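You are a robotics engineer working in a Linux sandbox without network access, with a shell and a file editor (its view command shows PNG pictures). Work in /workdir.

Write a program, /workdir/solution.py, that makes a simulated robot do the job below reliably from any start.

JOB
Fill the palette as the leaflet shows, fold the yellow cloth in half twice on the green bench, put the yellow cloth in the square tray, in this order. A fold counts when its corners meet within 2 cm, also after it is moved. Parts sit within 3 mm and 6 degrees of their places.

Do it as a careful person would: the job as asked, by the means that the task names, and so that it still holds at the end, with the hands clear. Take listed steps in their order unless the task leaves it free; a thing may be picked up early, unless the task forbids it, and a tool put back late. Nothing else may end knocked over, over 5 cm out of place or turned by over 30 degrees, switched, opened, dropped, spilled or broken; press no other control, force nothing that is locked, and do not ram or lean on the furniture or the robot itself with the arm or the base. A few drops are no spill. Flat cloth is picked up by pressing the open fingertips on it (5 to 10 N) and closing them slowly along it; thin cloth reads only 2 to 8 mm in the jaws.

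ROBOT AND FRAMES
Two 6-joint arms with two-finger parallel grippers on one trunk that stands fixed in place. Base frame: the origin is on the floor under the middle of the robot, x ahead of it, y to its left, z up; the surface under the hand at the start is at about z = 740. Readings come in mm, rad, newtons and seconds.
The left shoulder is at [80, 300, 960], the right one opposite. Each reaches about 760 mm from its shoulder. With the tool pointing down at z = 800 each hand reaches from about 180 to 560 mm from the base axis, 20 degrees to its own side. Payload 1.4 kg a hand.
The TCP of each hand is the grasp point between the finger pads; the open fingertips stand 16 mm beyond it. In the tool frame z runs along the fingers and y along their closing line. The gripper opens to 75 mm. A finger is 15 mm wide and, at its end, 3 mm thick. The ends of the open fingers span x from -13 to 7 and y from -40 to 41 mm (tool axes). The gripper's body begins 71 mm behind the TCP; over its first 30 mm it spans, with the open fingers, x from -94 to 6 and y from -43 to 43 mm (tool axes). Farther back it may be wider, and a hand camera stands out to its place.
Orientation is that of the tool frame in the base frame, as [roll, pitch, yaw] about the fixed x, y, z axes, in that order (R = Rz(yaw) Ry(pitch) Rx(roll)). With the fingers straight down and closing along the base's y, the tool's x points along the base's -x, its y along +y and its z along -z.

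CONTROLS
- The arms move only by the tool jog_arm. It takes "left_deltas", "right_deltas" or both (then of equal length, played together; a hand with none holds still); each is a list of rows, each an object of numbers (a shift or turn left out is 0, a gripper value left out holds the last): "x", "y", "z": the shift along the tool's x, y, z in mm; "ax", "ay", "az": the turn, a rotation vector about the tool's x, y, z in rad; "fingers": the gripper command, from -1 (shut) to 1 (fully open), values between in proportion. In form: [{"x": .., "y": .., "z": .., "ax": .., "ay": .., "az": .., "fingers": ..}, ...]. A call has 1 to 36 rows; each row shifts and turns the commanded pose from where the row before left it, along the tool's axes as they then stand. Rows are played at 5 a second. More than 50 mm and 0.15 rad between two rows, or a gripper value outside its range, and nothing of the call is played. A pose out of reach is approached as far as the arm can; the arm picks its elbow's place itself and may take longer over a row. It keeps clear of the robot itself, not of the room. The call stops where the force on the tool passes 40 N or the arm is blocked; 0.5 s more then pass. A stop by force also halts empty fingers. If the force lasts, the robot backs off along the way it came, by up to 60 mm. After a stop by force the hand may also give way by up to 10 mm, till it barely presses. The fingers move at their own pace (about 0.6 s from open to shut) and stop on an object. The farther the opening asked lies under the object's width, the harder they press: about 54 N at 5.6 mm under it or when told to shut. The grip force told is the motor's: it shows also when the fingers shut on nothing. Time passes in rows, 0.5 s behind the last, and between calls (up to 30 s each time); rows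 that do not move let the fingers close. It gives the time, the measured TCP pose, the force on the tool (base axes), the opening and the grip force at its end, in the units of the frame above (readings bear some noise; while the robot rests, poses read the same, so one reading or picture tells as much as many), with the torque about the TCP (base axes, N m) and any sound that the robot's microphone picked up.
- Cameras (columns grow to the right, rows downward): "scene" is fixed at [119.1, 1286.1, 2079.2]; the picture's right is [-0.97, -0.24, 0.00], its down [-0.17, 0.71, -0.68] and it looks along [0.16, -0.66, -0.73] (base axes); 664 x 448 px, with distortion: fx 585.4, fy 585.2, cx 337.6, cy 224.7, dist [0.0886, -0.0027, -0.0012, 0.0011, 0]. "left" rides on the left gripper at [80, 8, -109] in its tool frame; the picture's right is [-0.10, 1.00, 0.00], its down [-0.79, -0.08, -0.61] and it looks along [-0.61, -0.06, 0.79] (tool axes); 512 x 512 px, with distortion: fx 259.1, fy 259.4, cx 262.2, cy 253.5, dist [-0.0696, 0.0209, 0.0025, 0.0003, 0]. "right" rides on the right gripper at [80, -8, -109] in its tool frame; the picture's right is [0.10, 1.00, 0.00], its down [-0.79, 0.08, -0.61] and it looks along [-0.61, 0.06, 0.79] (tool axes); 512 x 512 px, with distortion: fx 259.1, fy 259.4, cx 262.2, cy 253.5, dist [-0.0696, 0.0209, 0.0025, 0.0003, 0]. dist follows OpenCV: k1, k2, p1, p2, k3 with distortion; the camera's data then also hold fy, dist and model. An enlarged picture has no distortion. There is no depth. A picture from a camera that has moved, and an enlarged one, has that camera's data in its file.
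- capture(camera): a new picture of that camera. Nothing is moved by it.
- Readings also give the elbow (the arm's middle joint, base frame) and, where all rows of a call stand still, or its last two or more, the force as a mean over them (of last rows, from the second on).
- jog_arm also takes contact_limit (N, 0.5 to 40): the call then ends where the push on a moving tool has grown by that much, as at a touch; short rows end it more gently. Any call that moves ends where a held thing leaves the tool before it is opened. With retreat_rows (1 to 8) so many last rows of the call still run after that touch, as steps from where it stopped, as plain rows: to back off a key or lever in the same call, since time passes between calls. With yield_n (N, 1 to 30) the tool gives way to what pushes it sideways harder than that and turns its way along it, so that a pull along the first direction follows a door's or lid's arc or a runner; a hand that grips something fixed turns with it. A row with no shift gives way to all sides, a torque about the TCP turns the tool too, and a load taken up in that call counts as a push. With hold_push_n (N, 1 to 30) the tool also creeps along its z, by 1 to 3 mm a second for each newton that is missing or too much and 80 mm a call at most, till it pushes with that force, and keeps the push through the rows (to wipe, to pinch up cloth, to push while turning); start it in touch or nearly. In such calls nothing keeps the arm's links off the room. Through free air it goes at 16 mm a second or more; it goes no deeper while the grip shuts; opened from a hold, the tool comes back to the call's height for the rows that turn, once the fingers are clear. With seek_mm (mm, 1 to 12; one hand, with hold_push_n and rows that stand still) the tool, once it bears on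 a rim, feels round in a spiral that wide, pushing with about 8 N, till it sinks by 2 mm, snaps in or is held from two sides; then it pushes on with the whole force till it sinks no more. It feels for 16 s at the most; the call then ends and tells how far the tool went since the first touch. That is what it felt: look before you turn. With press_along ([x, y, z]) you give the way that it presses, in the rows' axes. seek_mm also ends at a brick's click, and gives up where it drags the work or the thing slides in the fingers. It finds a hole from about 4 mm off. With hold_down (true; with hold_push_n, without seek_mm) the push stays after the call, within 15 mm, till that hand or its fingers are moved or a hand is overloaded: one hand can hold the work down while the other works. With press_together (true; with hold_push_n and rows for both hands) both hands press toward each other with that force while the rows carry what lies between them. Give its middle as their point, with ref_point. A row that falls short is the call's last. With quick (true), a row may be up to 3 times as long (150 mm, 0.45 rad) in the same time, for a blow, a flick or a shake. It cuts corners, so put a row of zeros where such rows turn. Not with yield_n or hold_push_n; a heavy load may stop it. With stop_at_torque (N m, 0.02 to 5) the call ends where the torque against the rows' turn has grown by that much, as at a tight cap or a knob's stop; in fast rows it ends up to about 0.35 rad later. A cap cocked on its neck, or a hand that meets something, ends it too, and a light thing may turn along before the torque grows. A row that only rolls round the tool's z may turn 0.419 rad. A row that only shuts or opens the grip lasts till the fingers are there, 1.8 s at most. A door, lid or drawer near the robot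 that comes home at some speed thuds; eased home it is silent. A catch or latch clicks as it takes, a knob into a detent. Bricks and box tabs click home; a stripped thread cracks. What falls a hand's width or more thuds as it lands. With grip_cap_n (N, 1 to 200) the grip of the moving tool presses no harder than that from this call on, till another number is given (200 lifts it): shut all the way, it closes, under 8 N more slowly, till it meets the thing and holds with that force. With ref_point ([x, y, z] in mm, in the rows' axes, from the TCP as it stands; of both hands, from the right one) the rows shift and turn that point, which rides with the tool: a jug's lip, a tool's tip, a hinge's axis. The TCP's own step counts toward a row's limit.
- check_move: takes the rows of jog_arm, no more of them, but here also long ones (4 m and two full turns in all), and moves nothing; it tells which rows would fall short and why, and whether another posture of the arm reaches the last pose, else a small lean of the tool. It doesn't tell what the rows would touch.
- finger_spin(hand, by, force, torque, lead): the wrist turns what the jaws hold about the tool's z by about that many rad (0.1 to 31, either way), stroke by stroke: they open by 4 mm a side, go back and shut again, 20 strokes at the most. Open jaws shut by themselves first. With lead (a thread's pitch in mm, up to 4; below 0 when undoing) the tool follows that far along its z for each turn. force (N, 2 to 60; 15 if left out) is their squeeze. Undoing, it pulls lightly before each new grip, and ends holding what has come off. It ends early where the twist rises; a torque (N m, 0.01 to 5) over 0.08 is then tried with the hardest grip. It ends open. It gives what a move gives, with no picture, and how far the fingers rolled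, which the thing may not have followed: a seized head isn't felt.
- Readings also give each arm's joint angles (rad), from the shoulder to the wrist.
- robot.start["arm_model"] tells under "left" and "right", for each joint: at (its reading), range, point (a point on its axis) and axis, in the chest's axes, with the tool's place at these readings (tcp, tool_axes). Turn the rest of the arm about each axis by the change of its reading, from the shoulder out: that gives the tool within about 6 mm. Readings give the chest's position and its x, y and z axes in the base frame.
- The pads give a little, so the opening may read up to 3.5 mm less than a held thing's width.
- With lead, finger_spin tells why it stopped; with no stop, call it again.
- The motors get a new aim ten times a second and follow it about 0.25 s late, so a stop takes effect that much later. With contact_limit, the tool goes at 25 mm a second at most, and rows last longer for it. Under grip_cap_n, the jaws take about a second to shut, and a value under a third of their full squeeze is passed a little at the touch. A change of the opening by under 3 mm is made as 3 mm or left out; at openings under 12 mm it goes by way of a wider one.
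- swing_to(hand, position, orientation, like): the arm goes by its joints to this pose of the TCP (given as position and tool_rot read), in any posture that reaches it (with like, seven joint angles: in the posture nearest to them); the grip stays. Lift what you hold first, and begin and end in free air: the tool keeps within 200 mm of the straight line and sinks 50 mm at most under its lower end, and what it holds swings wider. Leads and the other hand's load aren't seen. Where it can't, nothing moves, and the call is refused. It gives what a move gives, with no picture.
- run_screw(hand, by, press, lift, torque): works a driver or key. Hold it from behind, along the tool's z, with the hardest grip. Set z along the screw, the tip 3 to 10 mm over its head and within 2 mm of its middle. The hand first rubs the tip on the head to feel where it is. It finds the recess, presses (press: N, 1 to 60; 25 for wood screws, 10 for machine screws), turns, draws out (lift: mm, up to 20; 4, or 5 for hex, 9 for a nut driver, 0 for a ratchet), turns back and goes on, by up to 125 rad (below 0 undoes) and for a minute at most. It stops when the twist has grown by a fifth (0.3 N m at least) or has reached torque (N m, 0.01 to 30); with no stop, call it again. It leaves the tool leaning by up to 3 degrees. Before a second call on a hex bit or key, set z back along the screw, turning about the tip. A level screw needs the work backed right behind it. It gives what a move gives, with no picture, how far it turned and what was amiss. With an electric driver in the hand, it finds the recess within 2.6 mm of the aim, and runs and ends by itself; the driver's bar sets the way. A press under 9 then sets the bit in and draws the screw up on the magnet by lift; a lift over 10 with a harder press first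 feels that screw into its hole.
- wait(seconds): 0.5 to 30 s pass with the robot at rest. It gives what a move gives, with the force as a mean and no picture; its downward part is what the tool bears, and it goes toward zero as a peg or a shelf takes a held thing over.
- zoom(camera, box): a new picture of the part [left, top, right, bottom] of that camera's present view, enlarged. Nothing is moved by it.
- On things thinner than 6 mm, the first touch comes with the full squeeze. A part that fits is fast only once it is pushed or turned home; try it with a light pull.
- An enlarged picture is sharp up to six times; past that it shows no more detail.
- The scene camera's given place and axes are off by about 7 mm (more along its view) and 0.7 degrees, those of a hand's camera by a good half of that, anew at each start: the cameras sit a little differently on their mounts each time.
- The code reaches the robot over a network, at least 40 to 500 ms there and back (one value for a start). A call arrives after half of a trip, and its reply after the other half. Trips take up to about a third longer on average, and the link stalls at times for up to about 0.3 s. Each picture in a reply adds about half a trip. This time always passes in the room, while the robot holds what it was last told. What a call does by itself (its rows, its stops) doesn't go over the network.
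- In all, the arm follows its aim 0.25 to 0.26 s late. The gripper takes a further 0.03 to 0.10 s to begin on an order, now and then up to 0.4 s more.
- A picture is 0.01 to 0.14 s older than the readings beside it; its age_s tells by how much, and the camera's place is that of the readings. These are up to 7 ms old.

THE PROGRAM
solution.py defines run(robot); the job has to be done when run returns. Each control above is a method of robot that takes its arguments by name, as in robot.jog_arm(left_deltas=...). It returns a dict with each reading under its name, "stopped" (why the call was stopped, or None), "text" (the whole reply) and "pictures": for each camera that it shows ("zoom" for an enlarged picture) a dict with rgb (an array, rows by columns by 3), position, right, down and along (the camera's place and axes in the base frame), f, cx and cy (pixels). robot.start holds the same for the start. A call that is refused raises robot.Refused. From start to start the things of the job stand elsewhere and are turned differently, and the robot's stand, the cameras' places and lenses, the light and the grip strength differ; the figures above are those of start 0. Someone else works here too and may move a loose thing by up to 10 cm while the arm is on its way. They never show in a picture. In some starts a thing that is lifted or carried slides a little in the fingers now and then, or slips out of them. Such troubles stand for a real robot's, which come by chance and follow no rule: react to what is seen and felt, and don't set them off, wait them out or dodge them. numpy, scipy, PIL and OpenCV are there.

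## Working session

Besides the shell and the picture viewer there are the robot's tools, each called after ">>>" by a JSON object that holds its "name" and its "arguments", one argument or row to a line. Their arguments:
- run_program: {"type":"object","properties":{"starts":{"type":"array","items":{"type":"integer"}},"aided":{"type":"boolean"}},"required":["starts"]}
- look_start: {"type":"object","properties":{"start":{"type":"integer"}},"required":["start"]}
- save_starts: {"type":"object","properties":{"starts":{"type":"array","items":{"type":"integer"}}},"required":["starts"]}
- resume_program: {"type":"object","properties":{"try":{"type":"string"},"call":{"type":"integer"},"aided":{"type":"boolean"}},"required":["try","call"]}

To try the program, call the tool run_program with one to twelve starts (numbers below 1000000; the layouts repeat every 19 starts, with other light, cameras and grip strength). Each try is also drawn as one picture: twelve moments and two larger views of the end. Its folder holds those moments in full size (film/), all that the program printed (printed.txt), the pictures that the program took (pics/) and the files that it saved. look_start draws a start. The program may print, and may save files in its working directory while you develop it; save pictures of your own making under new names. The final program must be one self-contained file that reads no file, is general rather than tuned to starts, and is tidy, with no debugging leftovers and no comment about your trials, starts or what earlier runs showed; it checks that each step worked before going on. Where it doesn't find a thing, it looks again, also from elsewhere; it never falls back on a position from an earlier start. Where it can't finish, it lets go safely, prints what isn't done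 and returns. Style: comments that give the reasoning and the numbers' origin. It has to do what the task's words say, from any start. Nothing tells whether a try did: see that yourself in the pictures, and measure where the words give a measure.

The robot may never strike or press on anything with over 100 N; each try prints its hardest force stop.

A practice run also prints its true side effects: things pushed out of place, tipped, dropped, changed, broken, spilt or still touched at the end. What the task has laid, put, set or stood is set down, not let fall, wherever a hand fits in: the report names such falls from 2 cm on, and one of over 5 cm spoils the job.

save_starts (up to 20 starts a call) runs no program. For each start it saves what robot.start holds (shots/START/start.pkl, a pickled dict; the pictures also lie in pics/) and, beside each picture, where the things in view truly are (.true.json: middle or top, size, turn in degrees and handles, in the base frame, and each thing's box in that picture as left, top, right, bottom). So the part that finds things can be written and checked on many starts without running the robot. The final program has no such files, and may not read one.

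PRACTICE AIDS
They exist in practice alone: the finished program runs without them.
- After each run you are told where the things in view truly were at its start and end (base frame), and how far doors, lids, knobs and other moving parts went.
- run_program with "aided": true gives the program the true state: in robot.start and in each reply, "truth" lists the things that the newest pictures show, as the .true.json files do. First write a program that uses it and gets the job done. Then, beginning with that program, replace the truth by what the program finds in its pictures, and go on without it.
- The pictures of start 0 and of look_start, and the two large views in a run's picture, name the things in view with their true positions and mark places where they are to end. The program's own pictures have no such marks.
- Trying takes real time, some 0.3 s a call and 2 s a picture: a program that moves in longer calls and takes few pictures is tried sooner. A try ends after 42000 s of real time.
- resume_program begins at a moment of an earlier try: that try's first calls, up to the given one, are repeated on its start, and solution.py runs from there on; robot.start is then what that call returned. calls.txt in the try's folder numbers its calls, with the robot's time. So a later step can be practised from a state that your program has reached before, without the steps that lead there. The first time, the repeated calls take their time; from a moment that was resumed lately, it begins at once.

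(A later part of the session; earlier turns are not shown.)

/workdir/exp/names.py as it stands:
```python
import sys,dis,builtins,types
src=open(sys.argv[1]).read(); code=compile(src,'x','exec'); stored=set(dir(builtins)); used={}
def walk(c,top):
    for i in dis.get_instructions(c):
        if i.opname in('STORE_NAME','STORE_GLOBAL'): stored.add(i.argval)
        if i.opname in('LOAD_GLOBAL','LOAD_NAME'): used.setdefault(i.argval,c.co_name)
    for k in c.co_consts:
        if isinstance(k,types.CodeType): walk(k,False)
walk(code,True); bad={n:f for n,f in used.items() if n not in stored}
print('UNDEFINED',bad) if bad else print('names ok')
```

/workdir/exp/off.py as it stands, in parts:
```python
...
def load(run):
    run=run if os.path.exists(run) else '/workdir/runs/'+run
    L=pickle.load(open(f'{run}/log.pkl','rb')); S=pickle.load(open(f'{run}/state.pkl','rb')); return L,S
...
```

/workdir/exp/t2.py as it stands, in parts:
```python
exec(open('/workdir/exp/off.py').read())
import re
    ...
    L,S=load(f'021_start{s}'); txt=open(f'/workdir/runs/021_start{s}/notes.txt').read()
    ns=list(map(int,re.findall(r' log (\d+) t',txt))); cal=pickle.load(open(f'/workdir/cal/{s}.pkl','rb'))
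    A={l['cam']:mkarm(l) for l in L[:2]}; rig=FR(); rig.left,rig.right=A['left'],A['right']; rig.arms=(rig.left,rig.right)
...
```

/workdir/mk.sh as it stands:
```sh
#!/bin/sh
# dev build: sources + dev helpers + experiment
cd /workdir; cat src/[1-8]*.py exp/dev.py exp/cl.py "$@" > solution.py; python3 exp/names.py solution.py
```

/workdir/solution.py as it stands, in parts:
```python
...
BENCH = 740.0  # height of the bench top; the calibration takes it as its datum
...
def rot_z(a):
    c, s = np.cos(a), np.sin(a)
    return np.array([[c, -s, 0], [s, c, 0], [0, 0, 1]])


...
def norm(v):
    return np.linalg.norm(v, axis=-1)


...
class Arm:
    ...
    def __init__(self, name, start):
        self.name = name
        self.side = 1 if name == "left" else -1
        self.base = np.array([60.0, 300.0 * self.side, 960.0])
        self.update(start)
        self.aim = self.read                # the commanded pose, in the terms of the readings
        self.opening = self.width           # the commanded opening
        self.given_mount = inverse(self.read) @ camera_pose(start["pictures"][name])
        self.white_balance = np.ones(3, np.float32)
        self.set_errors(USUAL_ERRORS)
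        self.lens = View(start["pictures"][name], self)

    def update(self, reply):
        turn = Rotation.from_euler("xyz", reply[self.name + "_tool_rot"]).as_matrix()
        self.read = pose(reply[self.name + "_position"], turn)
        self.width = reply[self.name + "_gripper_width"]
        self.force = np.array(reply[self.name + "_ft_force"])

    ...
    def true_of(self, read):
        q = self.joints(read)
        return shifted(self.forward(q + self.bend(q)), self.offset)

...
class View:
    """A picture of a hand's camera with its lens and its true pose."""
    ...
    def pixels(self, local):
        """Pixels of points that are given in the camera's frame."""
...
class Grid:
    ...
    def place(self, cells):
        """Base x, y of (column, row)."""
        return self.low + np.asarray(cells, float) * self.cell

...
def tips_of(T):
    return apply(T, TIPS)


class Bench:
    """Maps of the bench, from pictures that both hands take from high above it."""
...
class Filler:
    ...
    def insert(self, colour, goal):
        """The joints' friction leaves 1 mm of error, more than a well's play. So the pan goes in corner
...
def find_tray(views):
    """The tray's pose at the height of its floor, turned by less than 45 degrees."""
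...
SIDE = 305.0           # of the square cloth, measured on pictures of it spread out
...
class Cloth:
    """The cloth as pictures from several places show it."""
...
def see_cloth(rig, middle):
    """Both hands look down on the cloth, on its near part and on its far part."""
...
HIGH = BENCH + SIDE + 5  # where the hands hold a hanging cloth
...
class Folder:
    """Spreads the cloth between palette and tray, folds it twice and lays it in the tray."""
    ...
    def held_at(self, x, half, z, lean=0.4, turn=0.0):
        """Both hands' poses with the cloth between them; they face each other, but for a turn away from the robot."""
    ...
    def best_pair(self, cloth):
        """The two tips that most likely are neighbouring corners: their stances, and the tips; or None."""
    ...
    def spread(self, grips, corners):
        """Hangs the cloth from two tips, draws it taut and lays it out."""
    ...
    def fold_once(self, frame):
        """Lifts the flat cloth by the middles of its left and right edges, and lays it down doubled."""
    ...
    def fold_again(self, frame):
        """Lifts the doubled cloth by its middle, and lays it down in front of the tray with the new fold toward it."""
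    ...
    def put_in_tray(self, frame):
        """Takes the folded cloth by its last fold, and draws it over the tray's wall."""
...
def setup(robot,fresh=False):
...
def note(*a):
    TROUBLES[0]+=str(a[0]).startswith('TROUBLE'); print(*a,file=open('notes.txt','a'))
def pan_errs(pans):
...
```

```bash
cd /workdir; cat > exp/fake.py <<'EOF'
"kinematic stand-in for the robot, with a drawn flat cloth; catches crashes and reach problems offline"
import sys,os,pickle,numpy as np,cv2
from scipy.spatial.transform import Rotation
class Refused(Exception): pass
class Fake:
    Refused=Refused
    def __init__(s,n,G):
        s.G=G; s.start=pickle.load(open(f'/workdir/shots/{n}/start.pkl','rb')); s.t=0; s.T={}; s.w={}; s.mount={}; s.poly=None; s.shut=2.0; s.rig=None
        for a in ('left','right'):
            s.T[a]=G['pose'](s.start[a+'_position'],Rotation.from_euler('xyz',s.start[a+'_tool_rot']).as_matrix()); s.w[a]=75.
            s.mount[a]=G['inverse'](s.T[a])@G['camera_pose'](s.start['pictures'][a])
    def reply(s):
        r=dict(time=s.t,stopped=None,text='',pictures={})
        for a in s.T:
            r[a+'_position']=s.T[a][:3,3].round(1).tolist(); r[a+'_tool_rot']=Rotation.from_matrix(s.T[a][:3,:3]).as_euler('xyz').tolist(); r[a+'_gripper_width']=s.w[a]; r[a+'_ft_force']=[0,0,0]
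        return r
    def wait(s,seconds): s.t+=seconds; return s.reply()
    def jog_arm(s,left_deltas=None,right_deltas=None,**k):
        G=s.G
        if left_deltas and right_deltas: assert len(left_deltas)==len(right_deltas)
        for a,rows in (('left',left_deltas),('right',right_deltas)):
            for r in rows or []:
                p=[r.get(c,0) for c in 'xyz']; v=[r.get('a'+c,0) for c in 'xyz']; assert np.linalg.norm(p)<=50 and np.linalg.norm(v)<=.15
                s.T[a]=s.T[a]@G['pose'](p,G['rot'](v))
                if 'fingers' in r: s.w[a]=max(s.shut,(r['fingers']+1)/2*75)
        s.t+=0.2*len(left_deltas or right_deltas)+.9; return s.reply()
    def capture(s,camera):
        G=s.G; p=dict(s.start['pictures'][camera]); 
        if camera!='scene':
            C=s.T[camera]@s.mount[camera]; p.update(position=C[:3,3],right=C[:3,0],down=C[:3,1],along=C[:3,2])
            arm=getattr(s.rig,camera); img=np.zeros((512,512,3),'u1'); img[:]=np.array([130,150,125])/arm.white_balance
            if s.poly is not None:
                P=np.vstack([np.linspace(a,b,30) for a,b in zip(s.poly,np.roll(s.poly,-1,0))]); loc=G['apply'](G['inverse'](arm.true_of(s.T[camera])@arm.mount),P)
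                cv2.fillPoly(img,[arm.lens.pixels(loc).clip(-3000,3000).round().astype('i4')],[int(x) for x in (np.array([220,180,40])/arm.white_balance).clip(0,255)])
            p['rgb']=img
        s.t+=.3; return dict(pictures={camera:p},stopped=None,text='')
    def zoom(s,camera,box):
        p=s.capture(camera)['pictures'][camera]; return dict(pictures={'zoom':p},stopped=None,text='')
EOF
cat > exp/t3.py <<'EOF'
import sys,os,re; sys.path.insert(0,'/workdir/exp'); from fake import *
os.makedirs('/tmp/f',exist_ok=True)
for n in map(int,sys.argv[1:]):
    os.makedirs(f'/tmp/f/099_start{n}',exist_ok=True); os.chdir(f'/tmp/f/099_start{n}'); os.system('rm -f *')
    G={}; exec(compile(open('/workdir/solution.py').read(),'solution.py','exec'),G); globals().update({k:v for k,v in G.items() if k not in('G','n')})
    fk=Fake(n,G); rig,pal=setup(fk); fk.rig=rig; LIMIT[:]=[1e5,100,1e5]
    L=pickle.load(open(f'/workdir/runs/022_start{n}/log.pkl','rb')); TRUTH.update(L[0]['truth'] or L[6]['truth'])
    def mk(l):
        a=getattr(rig,l['cam']); r,w=a.read,a.width; a.read=l['read']; a.width=l['width']; v=View(l['pic'],a); a.read,a.width=r,w; return v
    txt=open(f'/workdir/runs/022_start{n}/notes.txt').read(); ns=list(map(int,re.findall(r' log (\d+) t',txt)))
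    F=Folder(rig,pal); F.bench=Bench([mk(l) for l in L[ns[0]-10:ns[0]-4]],pal); F.tray=find_tray(F.bench.views)
    F.place=np.array([max(F.bench.near+35,280)+SIDE/2,float(re.findall(r'room \[ *\S+ +(\S+)',txt)[-1]),740.]); print(n,F.place,F.tray[:3,3],F.bench.near)
    c=Cloth([mk(l) for l in L[ns[0]-4:ns[0]]]); F.cloth=c
    def attempt(name,f):
        t=fk.t
        try: f(); print('  ',name,'ok',round(fk.t-t))
        except Exception as e:
            print('  ',name,repr(e),[(x.name,x.lineno) for x in traceback.extract_tb(e.__traceback__)][2:])
    g,k=F.best_pair(c); attempt('spread',lambda:F.spread(g,k))
    for way in (1,-1):
        at=lambda along:F.place[0]+way*(along-SIDE/2)
        for half in (70,135,150):
            attempt(f'lay{way} {half}',lambda:[F.held_at(*s) for s in ((at(50),half,HIGH,.7),(at(-20), half, HIGH, 0.7), (at(-5), half, HIGH - 22, 0.7), (at(120), half, HIGH - 145, 0.6),(at(225), half, BENCH + 65, 0.35, 0.4 * way), (at(280), half - 1, BENCH + 20, 0.15, 0.75 * way))])
    sq=lambda m,hx,hy,a=0:np.array([m+rot_z(a)@[x*hx,y*hy,0] for x,y in ((-1,-1),(1,-1),(1,1),(-1,1))])
    fk.poly=sq(F.place,152,152,.1); attempt('see',lambda:see_cloth(rig,F.place)); attempt('fold1',lambda:F.fold_once(fk.poly+[6,0,0]))
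    fk.poly=sq(F.place-[86,0,0],76,152); fk.shut=4; attempt('see',lambda:see_cloth(rig,F.place-[70,0,0])); attempt('fold2',lambda:F.fold_again(fk.poly+[0,7,0]))
    fk.poly=sq(tips_of(rig.right.pose)*[1,1,0]+[0,76,740],76,76); fk.shut=7; attempt('see',lambda:see_cloth(rig,fk.poly.mean(0))); attempt('tray',lambda:F.put_in_tray(fk.poly))
    print(''.join(l[:170]+'\n' for l in open('notes.txt').read().split('\n') if 'ends' in l or 'MIDDLE' in l))
EOF
./mk.sh exp/e14.py; ls runs | grep 022; python3 exp/t3.py 0 9 13
```

```text
names ok
022_start0
022_start13
022_start14
022_start16
022_start17
022_start19
022_start2
022_start21
022_start3
022_start9
0 [ 432.5 -105.5  740. ] [ 304. -426.  745.] 160.0
   spread Disturbed("the cloth's place is out of reach") [('spread', 1871), ('carry', 1812), ('held_at', 1808)]
   lay1 70 ok 0
   lay1 135 ok 0
   lay1 150 Disturbed("the cloth's place is out of reach") [('held_at', 1808)]
   lay-1 70 ok 0
   lay-1 135 ok 0
   lay-1 150 ok 0
   see ok 10
   fold1 ok 40
   see ok 10
   fold2 ok 50
   see ok 9
   tray ok 19
   ends left [157.2 145.2] true [105.8  28.5  31.2] log 7
   ends right [156.7 145.1] true [105.8  28.5   3.5] log 8
   ends left [150.6 151. ] true [99.8 22.5 37.2] log 9
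  MIDDLE 1 left 0 40.0 6.0 slid [ 0.   0.  -0.5] w 2.0 2.0 off 0.2
   ends right [150.7 150.5] true [100.   22.7   9.3] log 10
  MIDDLE 1 right 0 40.0 6.0 slid [-0.  -0.  -0.6] w 2.0 2.0 off -0.1
   ends right [144.1 158.1] true [254.5 104.5 -39.5 -41.5] log 22
   ends right [150.7 151. ] true [261.5 111.5 -46.5 -48.5] log 23
  MIDDLE 2 right 0 40.0 6.0 slid [0.1 0.  1. ] w 4 4 off 0.1

9 [432.5   0.  740. ] [ 397. -309.  745.] 241.0
   spread ok 47
   lay1 70 ok 0
   lay1 135 ok 0
   lay1 150 ok 0
   lay-1 70 ok 0
   lay-1 135 ok 0
   lay-1 150 ok 0
   see ok 10
   fold1 ok 41
   see ok 9
   fold2 ok 52
   see ok 9
   tray ok 20
   ends left [157.1 145.5] true [ 63.3  11.6 104.3] log 7
   ends right [157.2 145.1] true [ 63.3  11.6 -41.4] log 8
   ends left [150.7 150.7] true [ 57.5   5.8 110.1] log 9
  MIDDLE 1 left 0 52.0 9.0 slid [-0.  -0.  -0.5] w 2.0 2.0 off 0.0
   ends right [150.6 151.4] true [ 57.2   5.5 -35.3] log 10
  MIDDLE 1 right 0 52.0 9.0 slid [-0.   0.  -0.5] w 2.0 2.0 off 0.4
   ends right [144.3 158.3] true [ 93.6  -6.  -11. ] log 22
   ends right [150.9 151. ] true [100.6 -13.  -18. ] log 23
  MIDDLE 2 right 0 52.0 9.0 slid [ 0.  -0.   0.9] w 4 4 off 0.1

13 [432.5  11.1 740. ] [ 286. -282.  745.] 160.0
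   spread ok 48
   lay1 70 ok 0
   lay1 135 ok 0
   lay1 150 ok 0
   lay-1 70 ok 0
   lay-1 135 ok 0
   lay-1 150 ok 0
   see ok 10
   fold1 ok 39
   see ok 9
   fold2 ok 48
   see ok 9
   tray ok 20
   ends left [157.  145.2] true [72.7 47.5 47.3] log 6
   ends right [157.1 145.5] true [ 72.7  47.5 -62.3] log 7
   ends left [150.8 151.1] true [66.8 41.5 53.2] log 8
  MIDDLE 1 left 0 40.0 9.0 slid [ 0.  -0.  -0.5] w 2.0 2.0 off 0.1
   ends right [150.9 151. ] true [ 66.9  41.7 -56.6] log 9
  MIDDLE 1 right 0 40.0 9.0 slid [-0.   0.  -0.5] w 2.0 2.0 off 0.0
   ends right [144.3 158.2] true [134.5 -21.9 -40.9] log 21
   ends right [150.8 151.1] true [141.5 -28.9 -47.9] log 22
  MIDDLE 2 right 0 40.0 6.0 slid [0.  0.1 1. ] w 4 4 off 0.1
```

>>> {"name": "run_program", "arguments": {
  "starts": [0,2,3,7,9,10,13,14,16,17,19,21],
  "aided": true
}}

```text
start 0: the program ran to its end; ended at 290 s after 218 calls; force stops 0; side effects: quay tray was pushed out of place; picture: runs/023_start0/film.png
truly, at the start (base frame, mm): china palette middle [254.0, 324.0, 748.0], turned -87.0 degrees; yellow paint pan middle [501.0, 333.0, 749.0], turned 176.0 degrees; orange paint pan middle [309.0, 170.0, 749.0], turned 100.0 degrees; red paint pan middle [450.0, 298.0, 758.0], turned 0.0 degrees; purple paint pan middle [443.0, 368.0, 758.0], turned 105.0 degrees; blue paint pan middle [463.0, 200.0, 755.0], turned -171.0 degrees; green paint pan middle [395.0, 299.0, 758.0], turned 86.0 degrees; brown paint pan middle [467.0, 443.0, 758.0], turned 19.0 degrees; black paint pan middle [366.0, 158.0, 749.0], turned -22.0 degrees; yellow cloth middle [393.0, 13.0, 759.0], its own corners [[321.0, 6.0, 741.0], [405.0, -57.0, 741.0], [456.0, -59.0, 741.0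], [457.0, 156.0, 741.0]], 27% lying open; green bench top [550.0, 250.0, 740.0], turned -90.0 degrees; square tray top [305.0, -291.0, 745.0], turned -82.0 degrees; pan board middle [415.0, 330.0, 744.0], turned -90.0 degrees; square tray middle [305.0, -291.0, 755.0], turned -82.0 degrees
truly, at the end (base frame, mm): china palette middle [254.0, 324.0, 748.0], turned -87.0 degrees; yellow paint pan middle [501.0, 333.0, 749.0], turned 176.0 degrees; orange paint pan middle [309.0, 170.0, 749.0], turned 100.0 degrees; red paint pan middle [450.0, 298.0, 758.0], turned 0.0 degrees; purple paint pan middle [443.0, 368.0, 758.0], turned 105.0 degrees; blue paint pan middle [463.0, 200.0, 755.0], turned -171.0 degrees; green paint pan middle [395.0, 299.0, 758.0], turned 86.0 degrees; brown paint pan middle [467.0, 443.0, 758.0], turned 19.0 degrees; black paint pan middle [366.0, 158.0, 749.0], turned -22.0 degrees; yellow cloth middle [385.0, -133.0, 744.0], its own corners [[296.0, 31.0, 742.0], [301.0, -283.0, 741.0], [381.0, -304.0, 745.0], [300.0, -19.0, 752.0]], 52% lying open; green bench top [550.0, 250.0, 740.0], turned -90.0 degrees; square tray top [305.0, -439.0, 745.0], turned -82.0 degrees; square tray middle [305.0, -439.0, 755.0], turned -82.0 degrees; pan board middle [415.0, 330.0, 744.0], turned -90.0 degrees
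rounds 2 fold1 [51. 83.]
real 1914 289.2

start 2: the program ran to its end; ended at 386 s after 256 calls; force stops 0; side effects: quay tray was pushed out of place; picture: runs/023_start2/film.png
truly, at the start (base frame, mm): china palette middle [308.0, 375.0, 748.0], turned -95.0 degrees; yellow paint pan middle [577.0, 383.0, 749.0], turned 132.0 degrees; orange paint pan middle [397.0, 215.0, 749.0], turned -163.0 degrees; red paint pan middle [500.0, 348.0, 758.0], turned 0.0 degrees; purple paint pan middle [479.0, 419.0, 758.0], turned -91.0 degrees; blue paint pan middle [472.0, 226.0, 749.0], turned -121.0 degrees; green paint pan middle [441.0, 356.0, 758.0], turned 65.0 degrees; brown paint pan middle [548.0, 498.0, 754.0], turned 169.0 degrees; black paint pan middle [314.0, 205.0, 749.0], turned 27.0 degrees; yellow cloth middle [431.0, 45.0, 760.0], its own corners [[369.0, 46.0, 741.0], [443.0, -25.0, 741.0], [477.0, -25.0, 741.0], [461.0, 190.0, 741.0]], 28% lying open; green bench top [600.0, 300.0, 740.0], turned -90.0 degrees; square tray top [325.0, -214.0, 745.0], turned -85.0 degrees; square tray middle [325.0, -214.0, 755.0], turned -85.0 degrees; pan board middle [465.0, 380.0, 744.0], turned -90.0 degrees
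truly, at the end (base frame, mm): china palette middle [308.0, 375.0, 748.0], turned -95.0 degrees; yellow paint pan middle [577.0, 383.0, 749.0], turned 132.0 degrees; orange paint pan middle [397.0, 215.0, 749.0], turned -163.0 degrees; red paint pan middle [500.0, 348.0, 758.0], turned 0.0 degrees; purple paint pan middle [479.0, 419.0, 758.0], turned -91.0 degrees; green paint pan middle [441.0, 356.0, 758.0], turned 65.0 degrees; brown paint pan middle [548.0, 498.0, 754.0], turned 169.0 degrees; black paint pan middle [314.0, 205.0, 749.0], turned 27.0 degrees; yellow cloth middle [316.0, -310.0, 751.0], its own corners [[218.0, -276.0, 751.0], [216.0, -258.0, 752.0], [238.0, -248.0, 748.0], [255.0, -242.0, 759.0]], 27% lying open; square tray top [325.0, -311.0, 745.0], turned -86.0 degrees; square tray middle [325.0, -311.0, 755.0], turned -86.0 degrees; pan board middle [465.0, 380.0, 744.0], turned -90.0 degrees; painted wood block middle [470.0, -300.0, 563.0], turned -90.0 degrees
rounds 1 fold1 [28. 42.]
fold2 57.0
tray 51.0
real 2563 385.8

start 3: the program ran to its end; ended at 271 s after 171 calls; force stops 0; side effects: quay tray was pushed out of place; picture: runs/023_start3/film.png
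truly, at the start (base frame, mm): china palette middle [309.0, 355.0, 748.0], turned -91.0 degrees; yellow paint pan middle [500.0, 411.0, 758.0], turned -90.0 degrees; orange paint pan middle [378.0, 204.0, 749.0], turned 113.0 degrees; red paint pan middle [500.0, 348.0, 758.0], turned 0.0 degrees; purple paint pan middle [437.0, 459.0, 758.0], turned -100.0 degrees; blue paint pan middle [539.0, 290.0, 757.0], turned 59.0 degrees; green paint pan middle [430.0, 411.0, 758.0], turned 0.0 degrees; brown paint pan middle [524.0, 524.0, 753.0], turned -38.0 degrees; black paint pan middle [412.0, 355.0, 758.0], turned -69.0 degrees; yellow cloth middle [451.0, 120.0, 758.0], its own corners [[390.0, 145.0, 741.0], [445.0, 54.0, 741.0], [492.0, 32.0, 741.0], [565.0, 212.0, 741.0]], 25% lying open; green bench top [600.0, 300.0, 740.0], turned -90.0 degrees; square tray top [329.0, -214.0, 745.0], turned -93.0 degrees; pan board middle [465.0, 380.0, 744.0], turned -90.0 degrees; square tray middle [329.0, -214.0, 755.0], turned -93.0 degrees
truly, at the end (base frame, mm): china palette middle [309.0, 355.0, 748.0], turned -91.0 degrees; yellow paint pan middle [500.0, 411.0, 758.0], turned -90.0 degrees; orange paint pan middle [378.0, 204.0, 749.0], turned 113.0 degrees; red paint pan middle [500.0, 348.0, 758.0], turned 0.0 degrees; purple paint pan middle [437.0, 459.0, 758.0], turned -100.0 degrees; blue paint pan middle [539.0, 290.0, 757.0], turned 59.0 degrees; green paint pan middle [430.0, 411.0, 758.0], turned 0.0 degrees; brown paint pan middle [524.0, 524.0, 753.0], turned -38.0 degrees; black paint pan middle [412.0, 355.0, 758.0], turned -69.0 degrees; yellow cloth middle [459.0, 8.0, 744.0], its own corners [[272.0, 117.0, 746.0], [407.0, -134.0, 741.0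], [541.0, -97.0, 741.0], [550.0, 121.0, 741.0]], 82% lying open; green bench top [600.0, 300.0, 740.0], turned -90.0 degrees; square tray top [330.0, -307.0, 745.0], turned -93.0 degrees; square tray middle [330.0, -307.0, 755.0], turned -93.0 degrees; pan board middle [465.0, 380.0, 744.0], turned -90.0 degrees; palette leaflet middle [746.0, 364.0, 873.0], turned -96.0 degrees
not flat
real 1813 270.1

start 7: the program ran to its end; ended at 388 s after 229 calls; force stops 0; side effects: quay tray was pushed out of place; picture: runs/023_start7/film.png
truly, at the start (base frame, mm): china palette middle [255.0, 320.0, 748.0], turned -90.0 degrees; yellow paint pan middle [425.0, 325.0, 758.0], turned -51.0 degrees; orange paint pan middle [317.0, 171.0, 749.0], turned -30.0 degrees; red paint pan middle [441.0, 168.0, 749.0], turned -30.0 degrees; purple paint pan middle [347.0, 429.0, 758.0], turned 177.0 degrees; blue paint pan middle [531.0, 336.0, 749.0], turned 86.0 degrees; green paint pan middle [367.0, 355.0, 758.0], turned 16.0 degrees; brown paint pan middle [484.0, 436.0, 758.0], turned -150.0 degrees; black paint pan middle [384.0, 149.0, 749.0], turned -83.0 degrees; yellow cloth middle [395.0, 17.0, 760.0], its own corners [[338.0, 48.0, 741.0], [375.0, -58.0, 741.0], [427.0, -63.0, 742.0], [515.0, 122.0, 741.0]], 28% lying open; green bench top [550.0, 250.0, 740.0], turned -90.0 degrees; square tray top [301.0, -227.0, 745.0], turned -81.0 degrees; square tray middle [301.0, -227.0, 755.0], turned -81.0 degrees; pan board middle [413.0, 334.0, 744.0], turned -91.0 degrees
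truly, at the end (base frame, mm): china palette middle [255.0, 320.0, 748.0], turned -90.0 degrees; yellow paint pan middle [425.0, 325.0, 758.0], turned -51.0 degrees; orange paint pan middle [317.0, 171.0, 749.0], turned -30.0 degrees; red paint pan middle [441.0, 168.0, 749.0], turned -30.0 degrees; purple paint pan middle [347.0, 429.0, 758.0], turned 177.0 degrees; green paint pan middle [367.0, 355.0, 758.0], turned 16.0 degrees; brown paint pan middle [484.0, 436.0, 758.0], turned -150.0 degrees; black paint pan middle [384.0, 149.0, 749.0], turned -83.0 degrees; yellow cloth middle [319.0, -355.0, 753.0], its own corners [[240.0, -301.0, 748.0], [243.0, -275.0, 757.0], [272.0, -277.0, 752.0], [299.0, -281.0, 765.0]], 24% lying open; square tray top [303.0, -372.0, 745.0], turned -82.0 degrees; square tray middle [303.0, -372.0, 755.0], turned -82.0 degrees; pan board middle [413.0, 334.0, 744.0], turned -91.0 degrees
rounds 1 fold1 [33. 39.]
fold2 58.0
tray 65.0
real 2558 387.3

start 9: the program ran to its end; ended at 277 s after 206 calls; force stops 0; side effects: quay tray was pushed out of place; picture: runs/023_start9/film.png
truly, at the start (base frame, mm): china palette middle [354.0, 339.0, 748.0], turned -90.0 degrees; yellow paint pan middle [645.0, 393.0, 749.0], turned -19.0 degrees; orange paint pan middle [433.0, 200.0, 749.0], turned -57.0 degrees; red paint pan middle [541.0, 381.0, 758.0], turned -19.0 degrees; purple paint pan middle [480.0, 474.0, 758.0], turned -90.0 degrees; blue paint pan middle [550.0, 285.0, 758.0], turned -90.0 degrees; green paint pan middle [502.0, 204.0, 749.0], turned -137.0 degrees; brown paint pan middle [569.0, 480.0, 758.0], turned -53.0 degrees; black paint pan middle [480.0, 348.0, 758.0], turned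 -90.0 degrees; yellow cloth middle [432.0, 95.0, 759.0], its own corners [[364.0, 108.0, 741.0], [425.0, 18.0, 741.0], [474.0, 13.0, 741.0], [548.0, 186.0, 743.0]], 24% lying open; green bench top [650.0, 300.0, 740.0], turned -90.0 degrees; square tray top [395.0, -236.0, 745.0], turned -99.0 degrees; pan board middle [515.0, 380.0, 744.0], turned -90.0 degrees; square tray middle [395.0, -236.0, 755.0], turned -99.0 degrees
truly, at the end (base frame, mm): china palette middle [354.0, 339.0, 748.0], turned -90.0 degrees; yellow paint pan middle [645.0, 393.0, 749.0], turned -19.0 degrees; orange paint pan middle [433.0, 200.0, 749.0], turned -57.0 degrees; red paint pan middle [541.0, 381.0, 758.0], turned -19.0 degrees; purple paint pan middle [480.0, 474.0, 758.0], turned -90.0 degrees; green paint pan middle [502.0, 204.0, 749.0], turned -137.0 degrees; brown paint pan middle [569.0, 480.0, 758.0], turned -53.0 degrees; yellow cloth middle [422.0, -318.0, 753.0], its own corners [[422.0, -229.0, 766.0], [431.0, -219.0, 774.0], [421.0, -217.0, 774.0], [425.0, -241.0, 760.0]], 26% lying open; square tray top [396.0, -320.0, 745.0], turned -98.0 degrees; square tray middle [396.0, -320.0, 755.0], turned -98.0 degrees; pan board middle [515.0, 380.0, 744.0], turned -90.0 degrees
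rounds 1 fold1 [14. 16.]
fold2 50.0
tray 28.0
real 1877 276.6

start 10: the program ran to its end; ended at 183 s after 155 calls; force stops 0; side effects: quay tray was pushed out of place; picture: runs/023_start10/film.png
truly, at the start (base frame, mm): china palette middle [360.0, 318.0, 748.0], turned -90.0 degrees; yellow paint pan middle [613.0, 333.0, 753.0], turned -176.0 degrees; orange paint pan middle [447.0, 168.0, 749.0], turned -30.0 degrees; red paint pan middle [640.0, 296.0, 749.0], turned 178.0 degrees; purple paint pan middle [573.0, 380.0, 758.0], turned 86.0 degrees; blue paint pan middle [591.0, 165.0, 749.0], turned -60.0 degrees; green paint pan middle [516.0, 146.0, 749.0], turned 19.0 degrees; brown paint pan middle [479.0, 460.0, 755.0], turned 32.0 degrees; black paint pan middle [474.0, 332.0, 758.0], turned -102.0 degrees; yellow cloth middle [508.0, -8.0, 766.0], its own corners [[425.0, -3.0, 741.0], [488.0, -82.0, 741.0], [539.0, -84.0, 741.0], [587.0, 113.0, 741.0]], 24% lying open; green bench top [650.0, 250.0, 740.0], turned -90.0 degrees; square tray top [422.0, -273.0, 745.0], turned -86.0 degrees; square tray middle [422.0, -273.0, 755.0], turned -86.0 degrees
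truly, at the end (base frame, mm): china palette middle [360.0, 318.0, 748.0], turned -90.0 degrees; yellow paint pan middle [613.0, 333.0, 753.0], turned -176.0 degrees; orange paint pan middle [447.0, 168.0, 749.0], turned -30.0 degrees; red paint pan middle [640.0, 296.0, 749.0], turned 178.0 degrees; purple paint pan middle [573.0, 380.0, 758.0], turned 86.0 degrees; blue paint pan middle [591.0, 165.0, 749.0], turned -60.0 degrees; green paint pan middle [516.0, 146.0, 749.0], turned 19.0 degrees; brown paint pan middle [479.0, 460.0, 755.0], turned 32.0 degrees; black paint pan middle [474.0, 332.0, 758.0], turned -102.0 degrees; yellow cloth middle [379.0, -62.0, 743.0], its own corners [[281.0, 84.0, 745.0], [318.0, -179.0, 743.0], [331.0, -227.0, 741.0], [295.0, 79.0, 743.0]], 50% lying open; green bench top [650.0, 250.0, 740.0], turned -90.0 degrees; square tray top [428.0, -364.0, 745.0], turned -88.0 degrees; square tray middle [428.0, -364.0, 755.0], turned -88.0 degrees; pan board middle [515.0, 330.0, 744.0], turned -90.0 degrees
rounds 1 fold1 [15. 50.]
real 1121 182.8

start 13: the program ran to its end; ended at 199 s after 167 calls; force stops 0; side effects: quay tray was pushed out of place; picture: runs/023_start13/film.png
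truly, at the start (base frame, mm): china palette middle [255.0, 420.0, 748.0], turned -90.0 degrees; yellow paint pan middle [546.0, 397.0, 749.0], turned -39.0 degrees; orange paint pan middle [370.0, 258.0, 749.0], turned -64.0 degrees; red paint pan middle [481.0, 353.0, 758.0], turned 84.0 degrees; purple paint pan middle [380.0, 524.0, 758.0], turned -90.0 degrees; blue paint pan middle [437.0, 274.0, 749.0], turned 174.0 degrees; green paint pan middle [389.0, 447.0, 758.0], turned 32.0 degrees; brown paint pan middle [450.0, 524.0, 758.0], turned -90.0 degrees; black paint pan middle [306.0, 261.0, 749.0], turned 117.0 degrees; yellow cloth middle [414.0, 134.0, 762.0], its own corners [[350.0, 165.0, 741.0], [386.0, 59.0, 741.0], [440.0, 40.0, 741.0], [502.0, 245.0, 741.0]], 27% lying open; green bench top [550.0, 350.0, 740.0], turned -90.0 degrees; square tray top [283.0, -150.0, 745.0], turned -87.0 degrees; square tray middle [283.0, -150.0, 755.0], turned -87.0 degrees; pan board middle [415.0, 430.0, 744.0], turned -90.0 degrees
truly, at the end (base frame, mm): china palette middle [255.0, 420.0, 748.0], turned -90.0 degrees; yellow paint pan middle [546.0, 397.0, 749.0], turned -39.0 degrees; orange paint pan middle [370.0, 258.0, 749.0], turned -64.0 degrees; red paint pan middle [481.0, 353.0, 758.0], turned 84.0 degrees; purple paint pan middle [380.0, 524.0, 758.0], turned -90.0 degrees; blue paint pan middle [437.0, 274.0, 749.0], turned 174.0 degrees; green paint pan middle [389.0, 447.0, 758.0], turned 32.0 degrees; brown paint pan middle [450.0, 524.0, 758.0], turned -90.0 degrees; black paint pan middle [306.0, 261.0, 749.0], turned 117.0 degrees; yellow cloth middle [362.0, 8.0, 744.0], its own corners [[283.0, 151.0, 755.0], [332.0, -153.0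, 742.0], [289.0, -138.0, 744.0], [307.0, 162.0, 759.0]], 51% lying open; green bench top [550.0, 350.0, 740.0], turned -90.0 degrees; square tray top [284.0, -299.0, 745.0], turned -88.0 degrees; square tray middle [284.0, -299.0, 755.0], turned -88.0 degrees; pan board middle [415.0, 430.0, 744.0], turned -90.0 degrees
rounds 1 fold1 [27. 46.]
real 1225 198.5

start 14: the program ran to its end; ended at 346 s after 235 calls; force stops 0; side effects: quay tray was pushed out of place; picture: runs/023_start14/film.png
truly, at the start (base frame, mm): china palette middle [305.0, 358.0, 748.0], turned -90.0 degrees; yellow paint pan middle [477.0, 335.0, 758.0], turned -20.0 degrees; orange paint pan middle [409.0, 321.0, 758.0], turned -132.0 degrees; red paint pan middle [595.0, 449.0, 749.0], turned -150.0 degrees; purple paint pan middle [403.0, 521.0, 758.0], turned -8.0 degrees; blue paint pan middle [503.0, 401.0, 758.0], turned 39.0 degrees; green paint pan middle [436.0, 452.0, 758.0], turned -143.0 degrees; brown paint pan middle [500.0, 524.0, 758.0], turned -90.0 degrees; black paint pan middle [434.0, 251.0, 749.0], turned -42.0 degrees; yellow cloth middle [472.0, 133.0, 760.0], its own corners [[409.0, 143.0, 741.0], [489.0, 73.0, 741.0], [540.0, 74.0, 741.0], [497.0, 280.0, 742.0]], 28% lying open; green bench top [600.0, 350.0, 740.0], turned -90.0 degrees; square tray top [352.0, -205.0, 745.0], turned -82.0 degrees; pan board middle [465.0, 430.0, 744.0], turned -90.0 degrees; square tray middle [352.0, -205.0, 755.0], turned -82.0 degrees
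truly, at the end (base frame, mm): china palette middle [305.0, 358.0, 748.0], turned -90.0 degrees; yellow paint pan middle [462.0, 375.0, 758.0], turned -20.0 degrees; orange paint pan middle [409.0, 321.0, 758.0], turned -132.0 degrees; red paint pan middle [595.0, 449.0, 749.0], turned -150.0 degrees; purple paint pan middle [403.0, 521.0, 758.0], turned -8.0 degrees; blue paint pan middle [503.0, 401.0, 758.0], turned 39.0 degrees; green paint pan middle [436.0, 452.0, 758.0], turned -143.0 degrees; brown paint pan middle [500.0, 524.0, 758.0], turned -90.0 degrees; black paint pan middle [434.0, 251.0, 749.0], turned -42.0 degrees; yellow cloth middle [313.0, -82.0, 746.0], its own corners [[211.0, -43.0, 741.0], [244.0, -61.0, 743.0], [230.0, -15.0, 742.0], [241.0, -15.0, 757.0]], 27% lying open; green bench top [600.0, 350.0, 740.0], turned -90.0 degrees; square tray top [351.0, -310.0, 745.0], turned -82.0 degrees; square tray middle [351.0, -310.0, 755.0], turned -82.0 degrees; pan board middle [465.0, 430.0, 744.0], turned -90.0 degrees
rounds 1 fold1 [12. 20.]
fold2 44.0
tray 48.0
real 2463 346.0

start 16: the program ran to its end; ended at 396 s after 226 calls; force stops 0; side effects: quay tray was pushed out of place; quay cloth is still touched; picture: runs/023_start16/film.png
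truly, at the start (base frame, mm): china palette middle [355.0, 309.0, 748.0], turned -91.0 degrees; yellow paint pan middle [643.0, 360.0, 749.0], turned 142.0 degrees; orange paint pan middle [454.0, 265.0, 758.0], turned -107.0 degrees; red paint pan middle [525.0, 361.0, 758.0], turned -42.0 degrees; purple paint pan middle [473.0, 458.0, 758.0], turned -123.0 degrees; blue paint pan middle [543.0, 240.0, 758.0], turned -95.0 degrees; green paint pan middle [520.0, 179.0, 749.0], turned 113.0 degrees; brown paint pan middle [563.0, 464.0, 755.0], turned 175.0 degrees; black paint pan middle [448.0, 165.0, 749.0], turned 49.0 degrees; yellow cloth middle [425.0, -11.0, 760.0], its own corners [[358.0, 8.0, 741.0], [421.0, -82.0, 741.0], [465.0, -92.0, 741.0], [516.0, 102.0, 744.0]], 23% lying open; green bench top [650.0, 250.0, 740.0], turned -90.0 degrees; square tray top [412.0, -235.0, 745.0], turned -93.0 degrees; pan board middle [516.0, 337.0, 744.0], turned -95.0 degrees; square tray middle [412.0, -235.0, 755.0], turned -93.0 degrees
truly, at the end (base frame, mm): china palette middle [355.0, 309.0, 748.0], turned -91.0 degrees; yellow paint pan middle [643.0, 360.0, 749.0], turned 142.0 degrees; orange paint pan middle [454.0, 265.0, 758.0], turned -107.0 degrees; red paint pan middle [525.0, 361.0, 758.0], turned -42.0 degrees; purple paint pan middle [473.0, 458.0, 758.0], turned -123.0 degrees; blue paint pan middle [543.0, 240.0, 758.0], turned -95.0 degrees; green paint pan middle [520.0, 179.0, 749.0], turned 113.0 degrees; brown paint pan middle [563.0, 464.0, 755.0], turned 175.0 degrees; black paint pan middle [448.0, 165.0, 749.0], turned 49.0 degrees; yellow cloth middle [442.0, -52.0, 745.0], its own corners [[307.0, 96.0, 757.0], [320.0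, -210.0, 741.0], [588.0, -194.0, 741.0], [590.0, 34.0, 741.0]], 82% lying open; green bench top [650.0, 250.0, 740.0], turned -90.0 degrees; square tray middle [414.0, -348.0, 755.0], turned -93.0 degrees; pan board middle [516.0, 337.0, 744.0], turned -95.0 degrees; palette leaflet middle [831.0, 267.0, 873.0], turned -91.0 degrees
EXC Disturbed("the jaws don't catch the cloth") [('main', 2135), ('fold_once', 1918), ('pinch_middle', 1910)]
real 2612 395.9

start 17: the program ran to its end; ended at 201 s after 146 calls; force stops 0; side effects: quay tray was pushed out of place; picture: runs/023_start17/film.png
truly, at the start (base frame, mm): china palette middle [309.0, 359.0, 748.0], turned -91.0 degrees; yellow paint pan middle [580.0, 375.0, 749.0], turned -27.0 degrees; orange paint pan middle [412.0, 269.0, 758.0], turned -54.0 degrees; red paint pan middle [497.0, 315.0, 758.0], turned 63.0 degrees; purple paint pan middle [452.0, 475.0, 758.0], turned -3.0 degrees; blue paint pan middle [514.0, 245.0, 754.0], turned -35.0 degrees; green paint pan middle [430.0, 411.0, 758.0], turned 0.0 degrees; brown paint pan middle [518.0, 493.0, 758.0], turned 167.0 degrees; black paint pan middle [412.0, 319.0, 758.0], turned -81.0 degrees; yellow cloth middle [447.0, 95.0, 759.0], its own corners [[380.0, 107.0, 741.0], [446.0, 21.0, 741.0], [498.0, 16.0, 741.0], [501.0, 206.0, 755.0]], 24% lying open; green bench top [600.0, 300.0, 740.0], turned -90.0 degrees; square tray top [351.0, -249.0, 745.0], turned -79.0 degrees; pan board middle [465.0, 380.0, 744.0], turned -90.0 degrees; square tray middle [351.0, -249.0, 755.0], turned -79.0 degrees; palette leaflet middle [754.0, 392.0, 873.0], turned -83.0 degrees
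truly, at the end (base frame, mm): china palette middle [309.0, 359.0, 748.0], turned -91.0 degrees; yellow paint pan middle [580.0, 375.0, 749.0], turned -27.0 degrees; orange paint pan middle [412.0, 269.0, 758.0], turned -54.0 degrees; red paint pan middle [497.0, 315.0, 758.0], turned 63.0 degrees; purple paint pan middle [452.0, 475.0, 758.0], turned -3.0 degrees; blue paint pan middle [514.0, 245.0, 754.0], turned -35.0 degrees; green paint pan middle [430.0, 411.0, 758.0], turned 0.0 degrees; brown paint pan middle [518.0, 493.0, 758.0], turned 167.0 degrees; black paint pan middle [412.0, 319.0, 758.0], turned -81.0 degrees; yellow cloth middle [436.0, 44.0, 744.0], its own corners [[367.0, 132.0, 742.0], [283.0, -92.0, 741.0], [585.0, -99.0, 756.0], [593.0, 117.0, 743.0]], 78% lying open; green bench top [600.0, 300.0, 740.0], turned -90.0 degrees; square tray top [354.0, -311.0, 745.0], turned -80.0 degrees; square tray middle [354.0, -311.0, 755.0], turned -80.0 degrees; pan board middle [465.0, 380.0, 744.0], turned -90.0 degrees; palette leaflet middle [754.0, 392.0, 873.0], turned -83.0 degrees
not flat
real 1268 201.1

start 19: the program ran to its end; ended at 688 s after 227 calls; force stops 0; side effects: quay tray was pushed out of place; picture: runs/023_start19/film.png
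truly, at the start (base frame, mm): china palette middle [254.0, 324.0, 748.0], turned -87.0 degrees; yellow paint pan middle [501.0, 333.0, 749.0], turned 176.0 degrees; orange paint pan middle [309.0, 170.0, 749.0], turned 100.0 degrees; red paint pan middle [450.0, 298.0, 758.0], turned 0.0 degrees; purple paint pan middle [443.0, 368.0, 758.0], turned 105.0 degrees; blue paint pan middle [463.0, 200.0, 755.0], turned -171.0 degrees; green paint pan middle [395.0, 299.0, 758.0], turned 86.0 degrees; brown paint pan middle [467.0, 443.0, 758.0], turned 19.0 degrees; black paint pan middle [366.0, 158.0, 749.0], turned -22.0 degrees; yellow cloth middle [393.0, 13.0, 759.0], its own corners [[321.0, 6.0, 741.0], [405.0, -57.0, 741.0], [456.0, -59.0, 741.0], [457.0, 156.0, 741.0]], 27% lying open; green bench top [550.0, 250.0, 740.0], turned -90.0 degrees; square tray top [305.0, -291.0, 745.0], turned -82.0 degrees; pan board middle [415.0, 330.0, 744.0], turned -90.0 degrees; square tray middle [305.0, -291.0, 755.0], turned -82.0 degrees
truly, at the end (base frame, mm): china palette middle [254.0, 324.0, 748.0], turned -87.0 degrees; yellow paint pan middle [501.0, 333.0, 749.0], turned 176.0 degrees; red paint pan middle [450.0, 298.0, 758.0], turned 0.0 degrees; purple paint pan middle [443.0, 368.0, 758.0], turned 105.0 degrees; blue paint pan middle [463.0, 200.0, 755.0], turned -171.0 degrees; green paint pan middle [395.0, 299.0, 758.0], turned 86.0 degrees; brown paint pan middle [467.0, 443.0, 758.0], turned 19.0 degrees; black paint pan middle [366.0, 158.0, 749.0], turned -22.0 degrees; yellow cloth middle [306.0, -410.0, 751.0], its own corners [[216.0, -384.0, 752.0], [231.0, -343.0, 778.0], [223.0, -345.0, 771.0], [240.0, -368.0, 759.0]], 27% lying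 open; green bench top [550.0, 250.0, 740.0], turned -90.0 degrees; square tray top [307.0, -438.0, 745.0], turned -83.0 degrees; square tray middle [307.0, -438.0, 755.0], turned -83.0 degrees; pan board middle [415.0, 330.0, 744.0], turned -90.0 degrees
rounds 1 fold1 [ 8. 17.]
fold2 55.0
tray 51.0
real 3052 686.4

start 21: the program ran to its end; ended at 523 s after 171 calls; force stops 0; side effects: quay tray was pushed out of place; picture: runs/023_start21/film.png
truly, at the start (base frame, mm): china palette middle [308.0, 375.0, 748.0], turned -95.0 degrees; yellow paint pan middle [577.0, 383.0, 749.0], turned 132.0 degrees; orange paint pan middle [397.0, 215.0, 749.0], turned -163.0 degrees; red paint pan middle [500.0, 348.0, 758.0], turned 0.0 degrees; purple paint pan middle [479.0, 419.0, 758.0], turned -91.0 degrees; blue paint pan middle [472.0, 226.0, 749.0], turned -121.0 degrees; green paint pan middle [441.0, 356.0, 758.0], turned 65.0 degrees; brown paint pan middle [548.0, 498.0, 754.0], turned 169.0 degrees; black paint pan middle [314.0, 205.0, 749.0], turned 27.0 degrees; yellow cloth middle [431.0, 45.0, 760.0], its own corners [[369.0, 46.0, 741.0], [443.0, -25.0, 741.0], [477.0, -25.0, 741.0], [461.0, 190.0, 741.0]], 28% lying open; green bench top [600.0, 300.0, 740.0], turned -90.0 degrees; square tray top [325.0, -214.0, 745.0], turned -85.0 degrees; pan board middle [465.0, 380.0, 744.0], turned -90.0 degrees; square tray middle [325.0, -214.0, 755.0], turned -85.0 degrees
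truly, at the end (base frame, mm): china palette middle [308.0, 375.0, 748.0], turned -95.0 degrees; yellow paint pan middle [577.0, 383.0, 749.0], turned 132.0 degrees; orange paint pan middle [397.0, 215.0, 749.0], turned -163.0 degrees; red paint pan middle [500.0, 348.0, 758.0], turned 0.0 degrees; blue paint pan middle [472.0, 226.0, 749.0], turned -121.0 degrees; black paint pan middle [314.0, 205.0, 749.0], turned 27.0 degrees; yellow cloth middle [391.0, -23.0, 750.0], its own corners [[280.0, 100.0, 741.0], [307.0, -84.0, 742.0], [380.0, -178.0, 741.0], [335.0, 76.0, 748.0]], 40% lying open; green bench top [600.0, 300.0, 740.0], turned -90.0 degrees; square tray top [327.0, -311.0, 745.0], turned -86.0 degrees; square tray middle [327.0, -311.0, 755.0], turned -86.0 degrees; pan board middle [465.0, 380.0, 744.0], turned -90.0 degrees
rounds 1 fold1 [ 60. 119.]
real 2187 522.6
```

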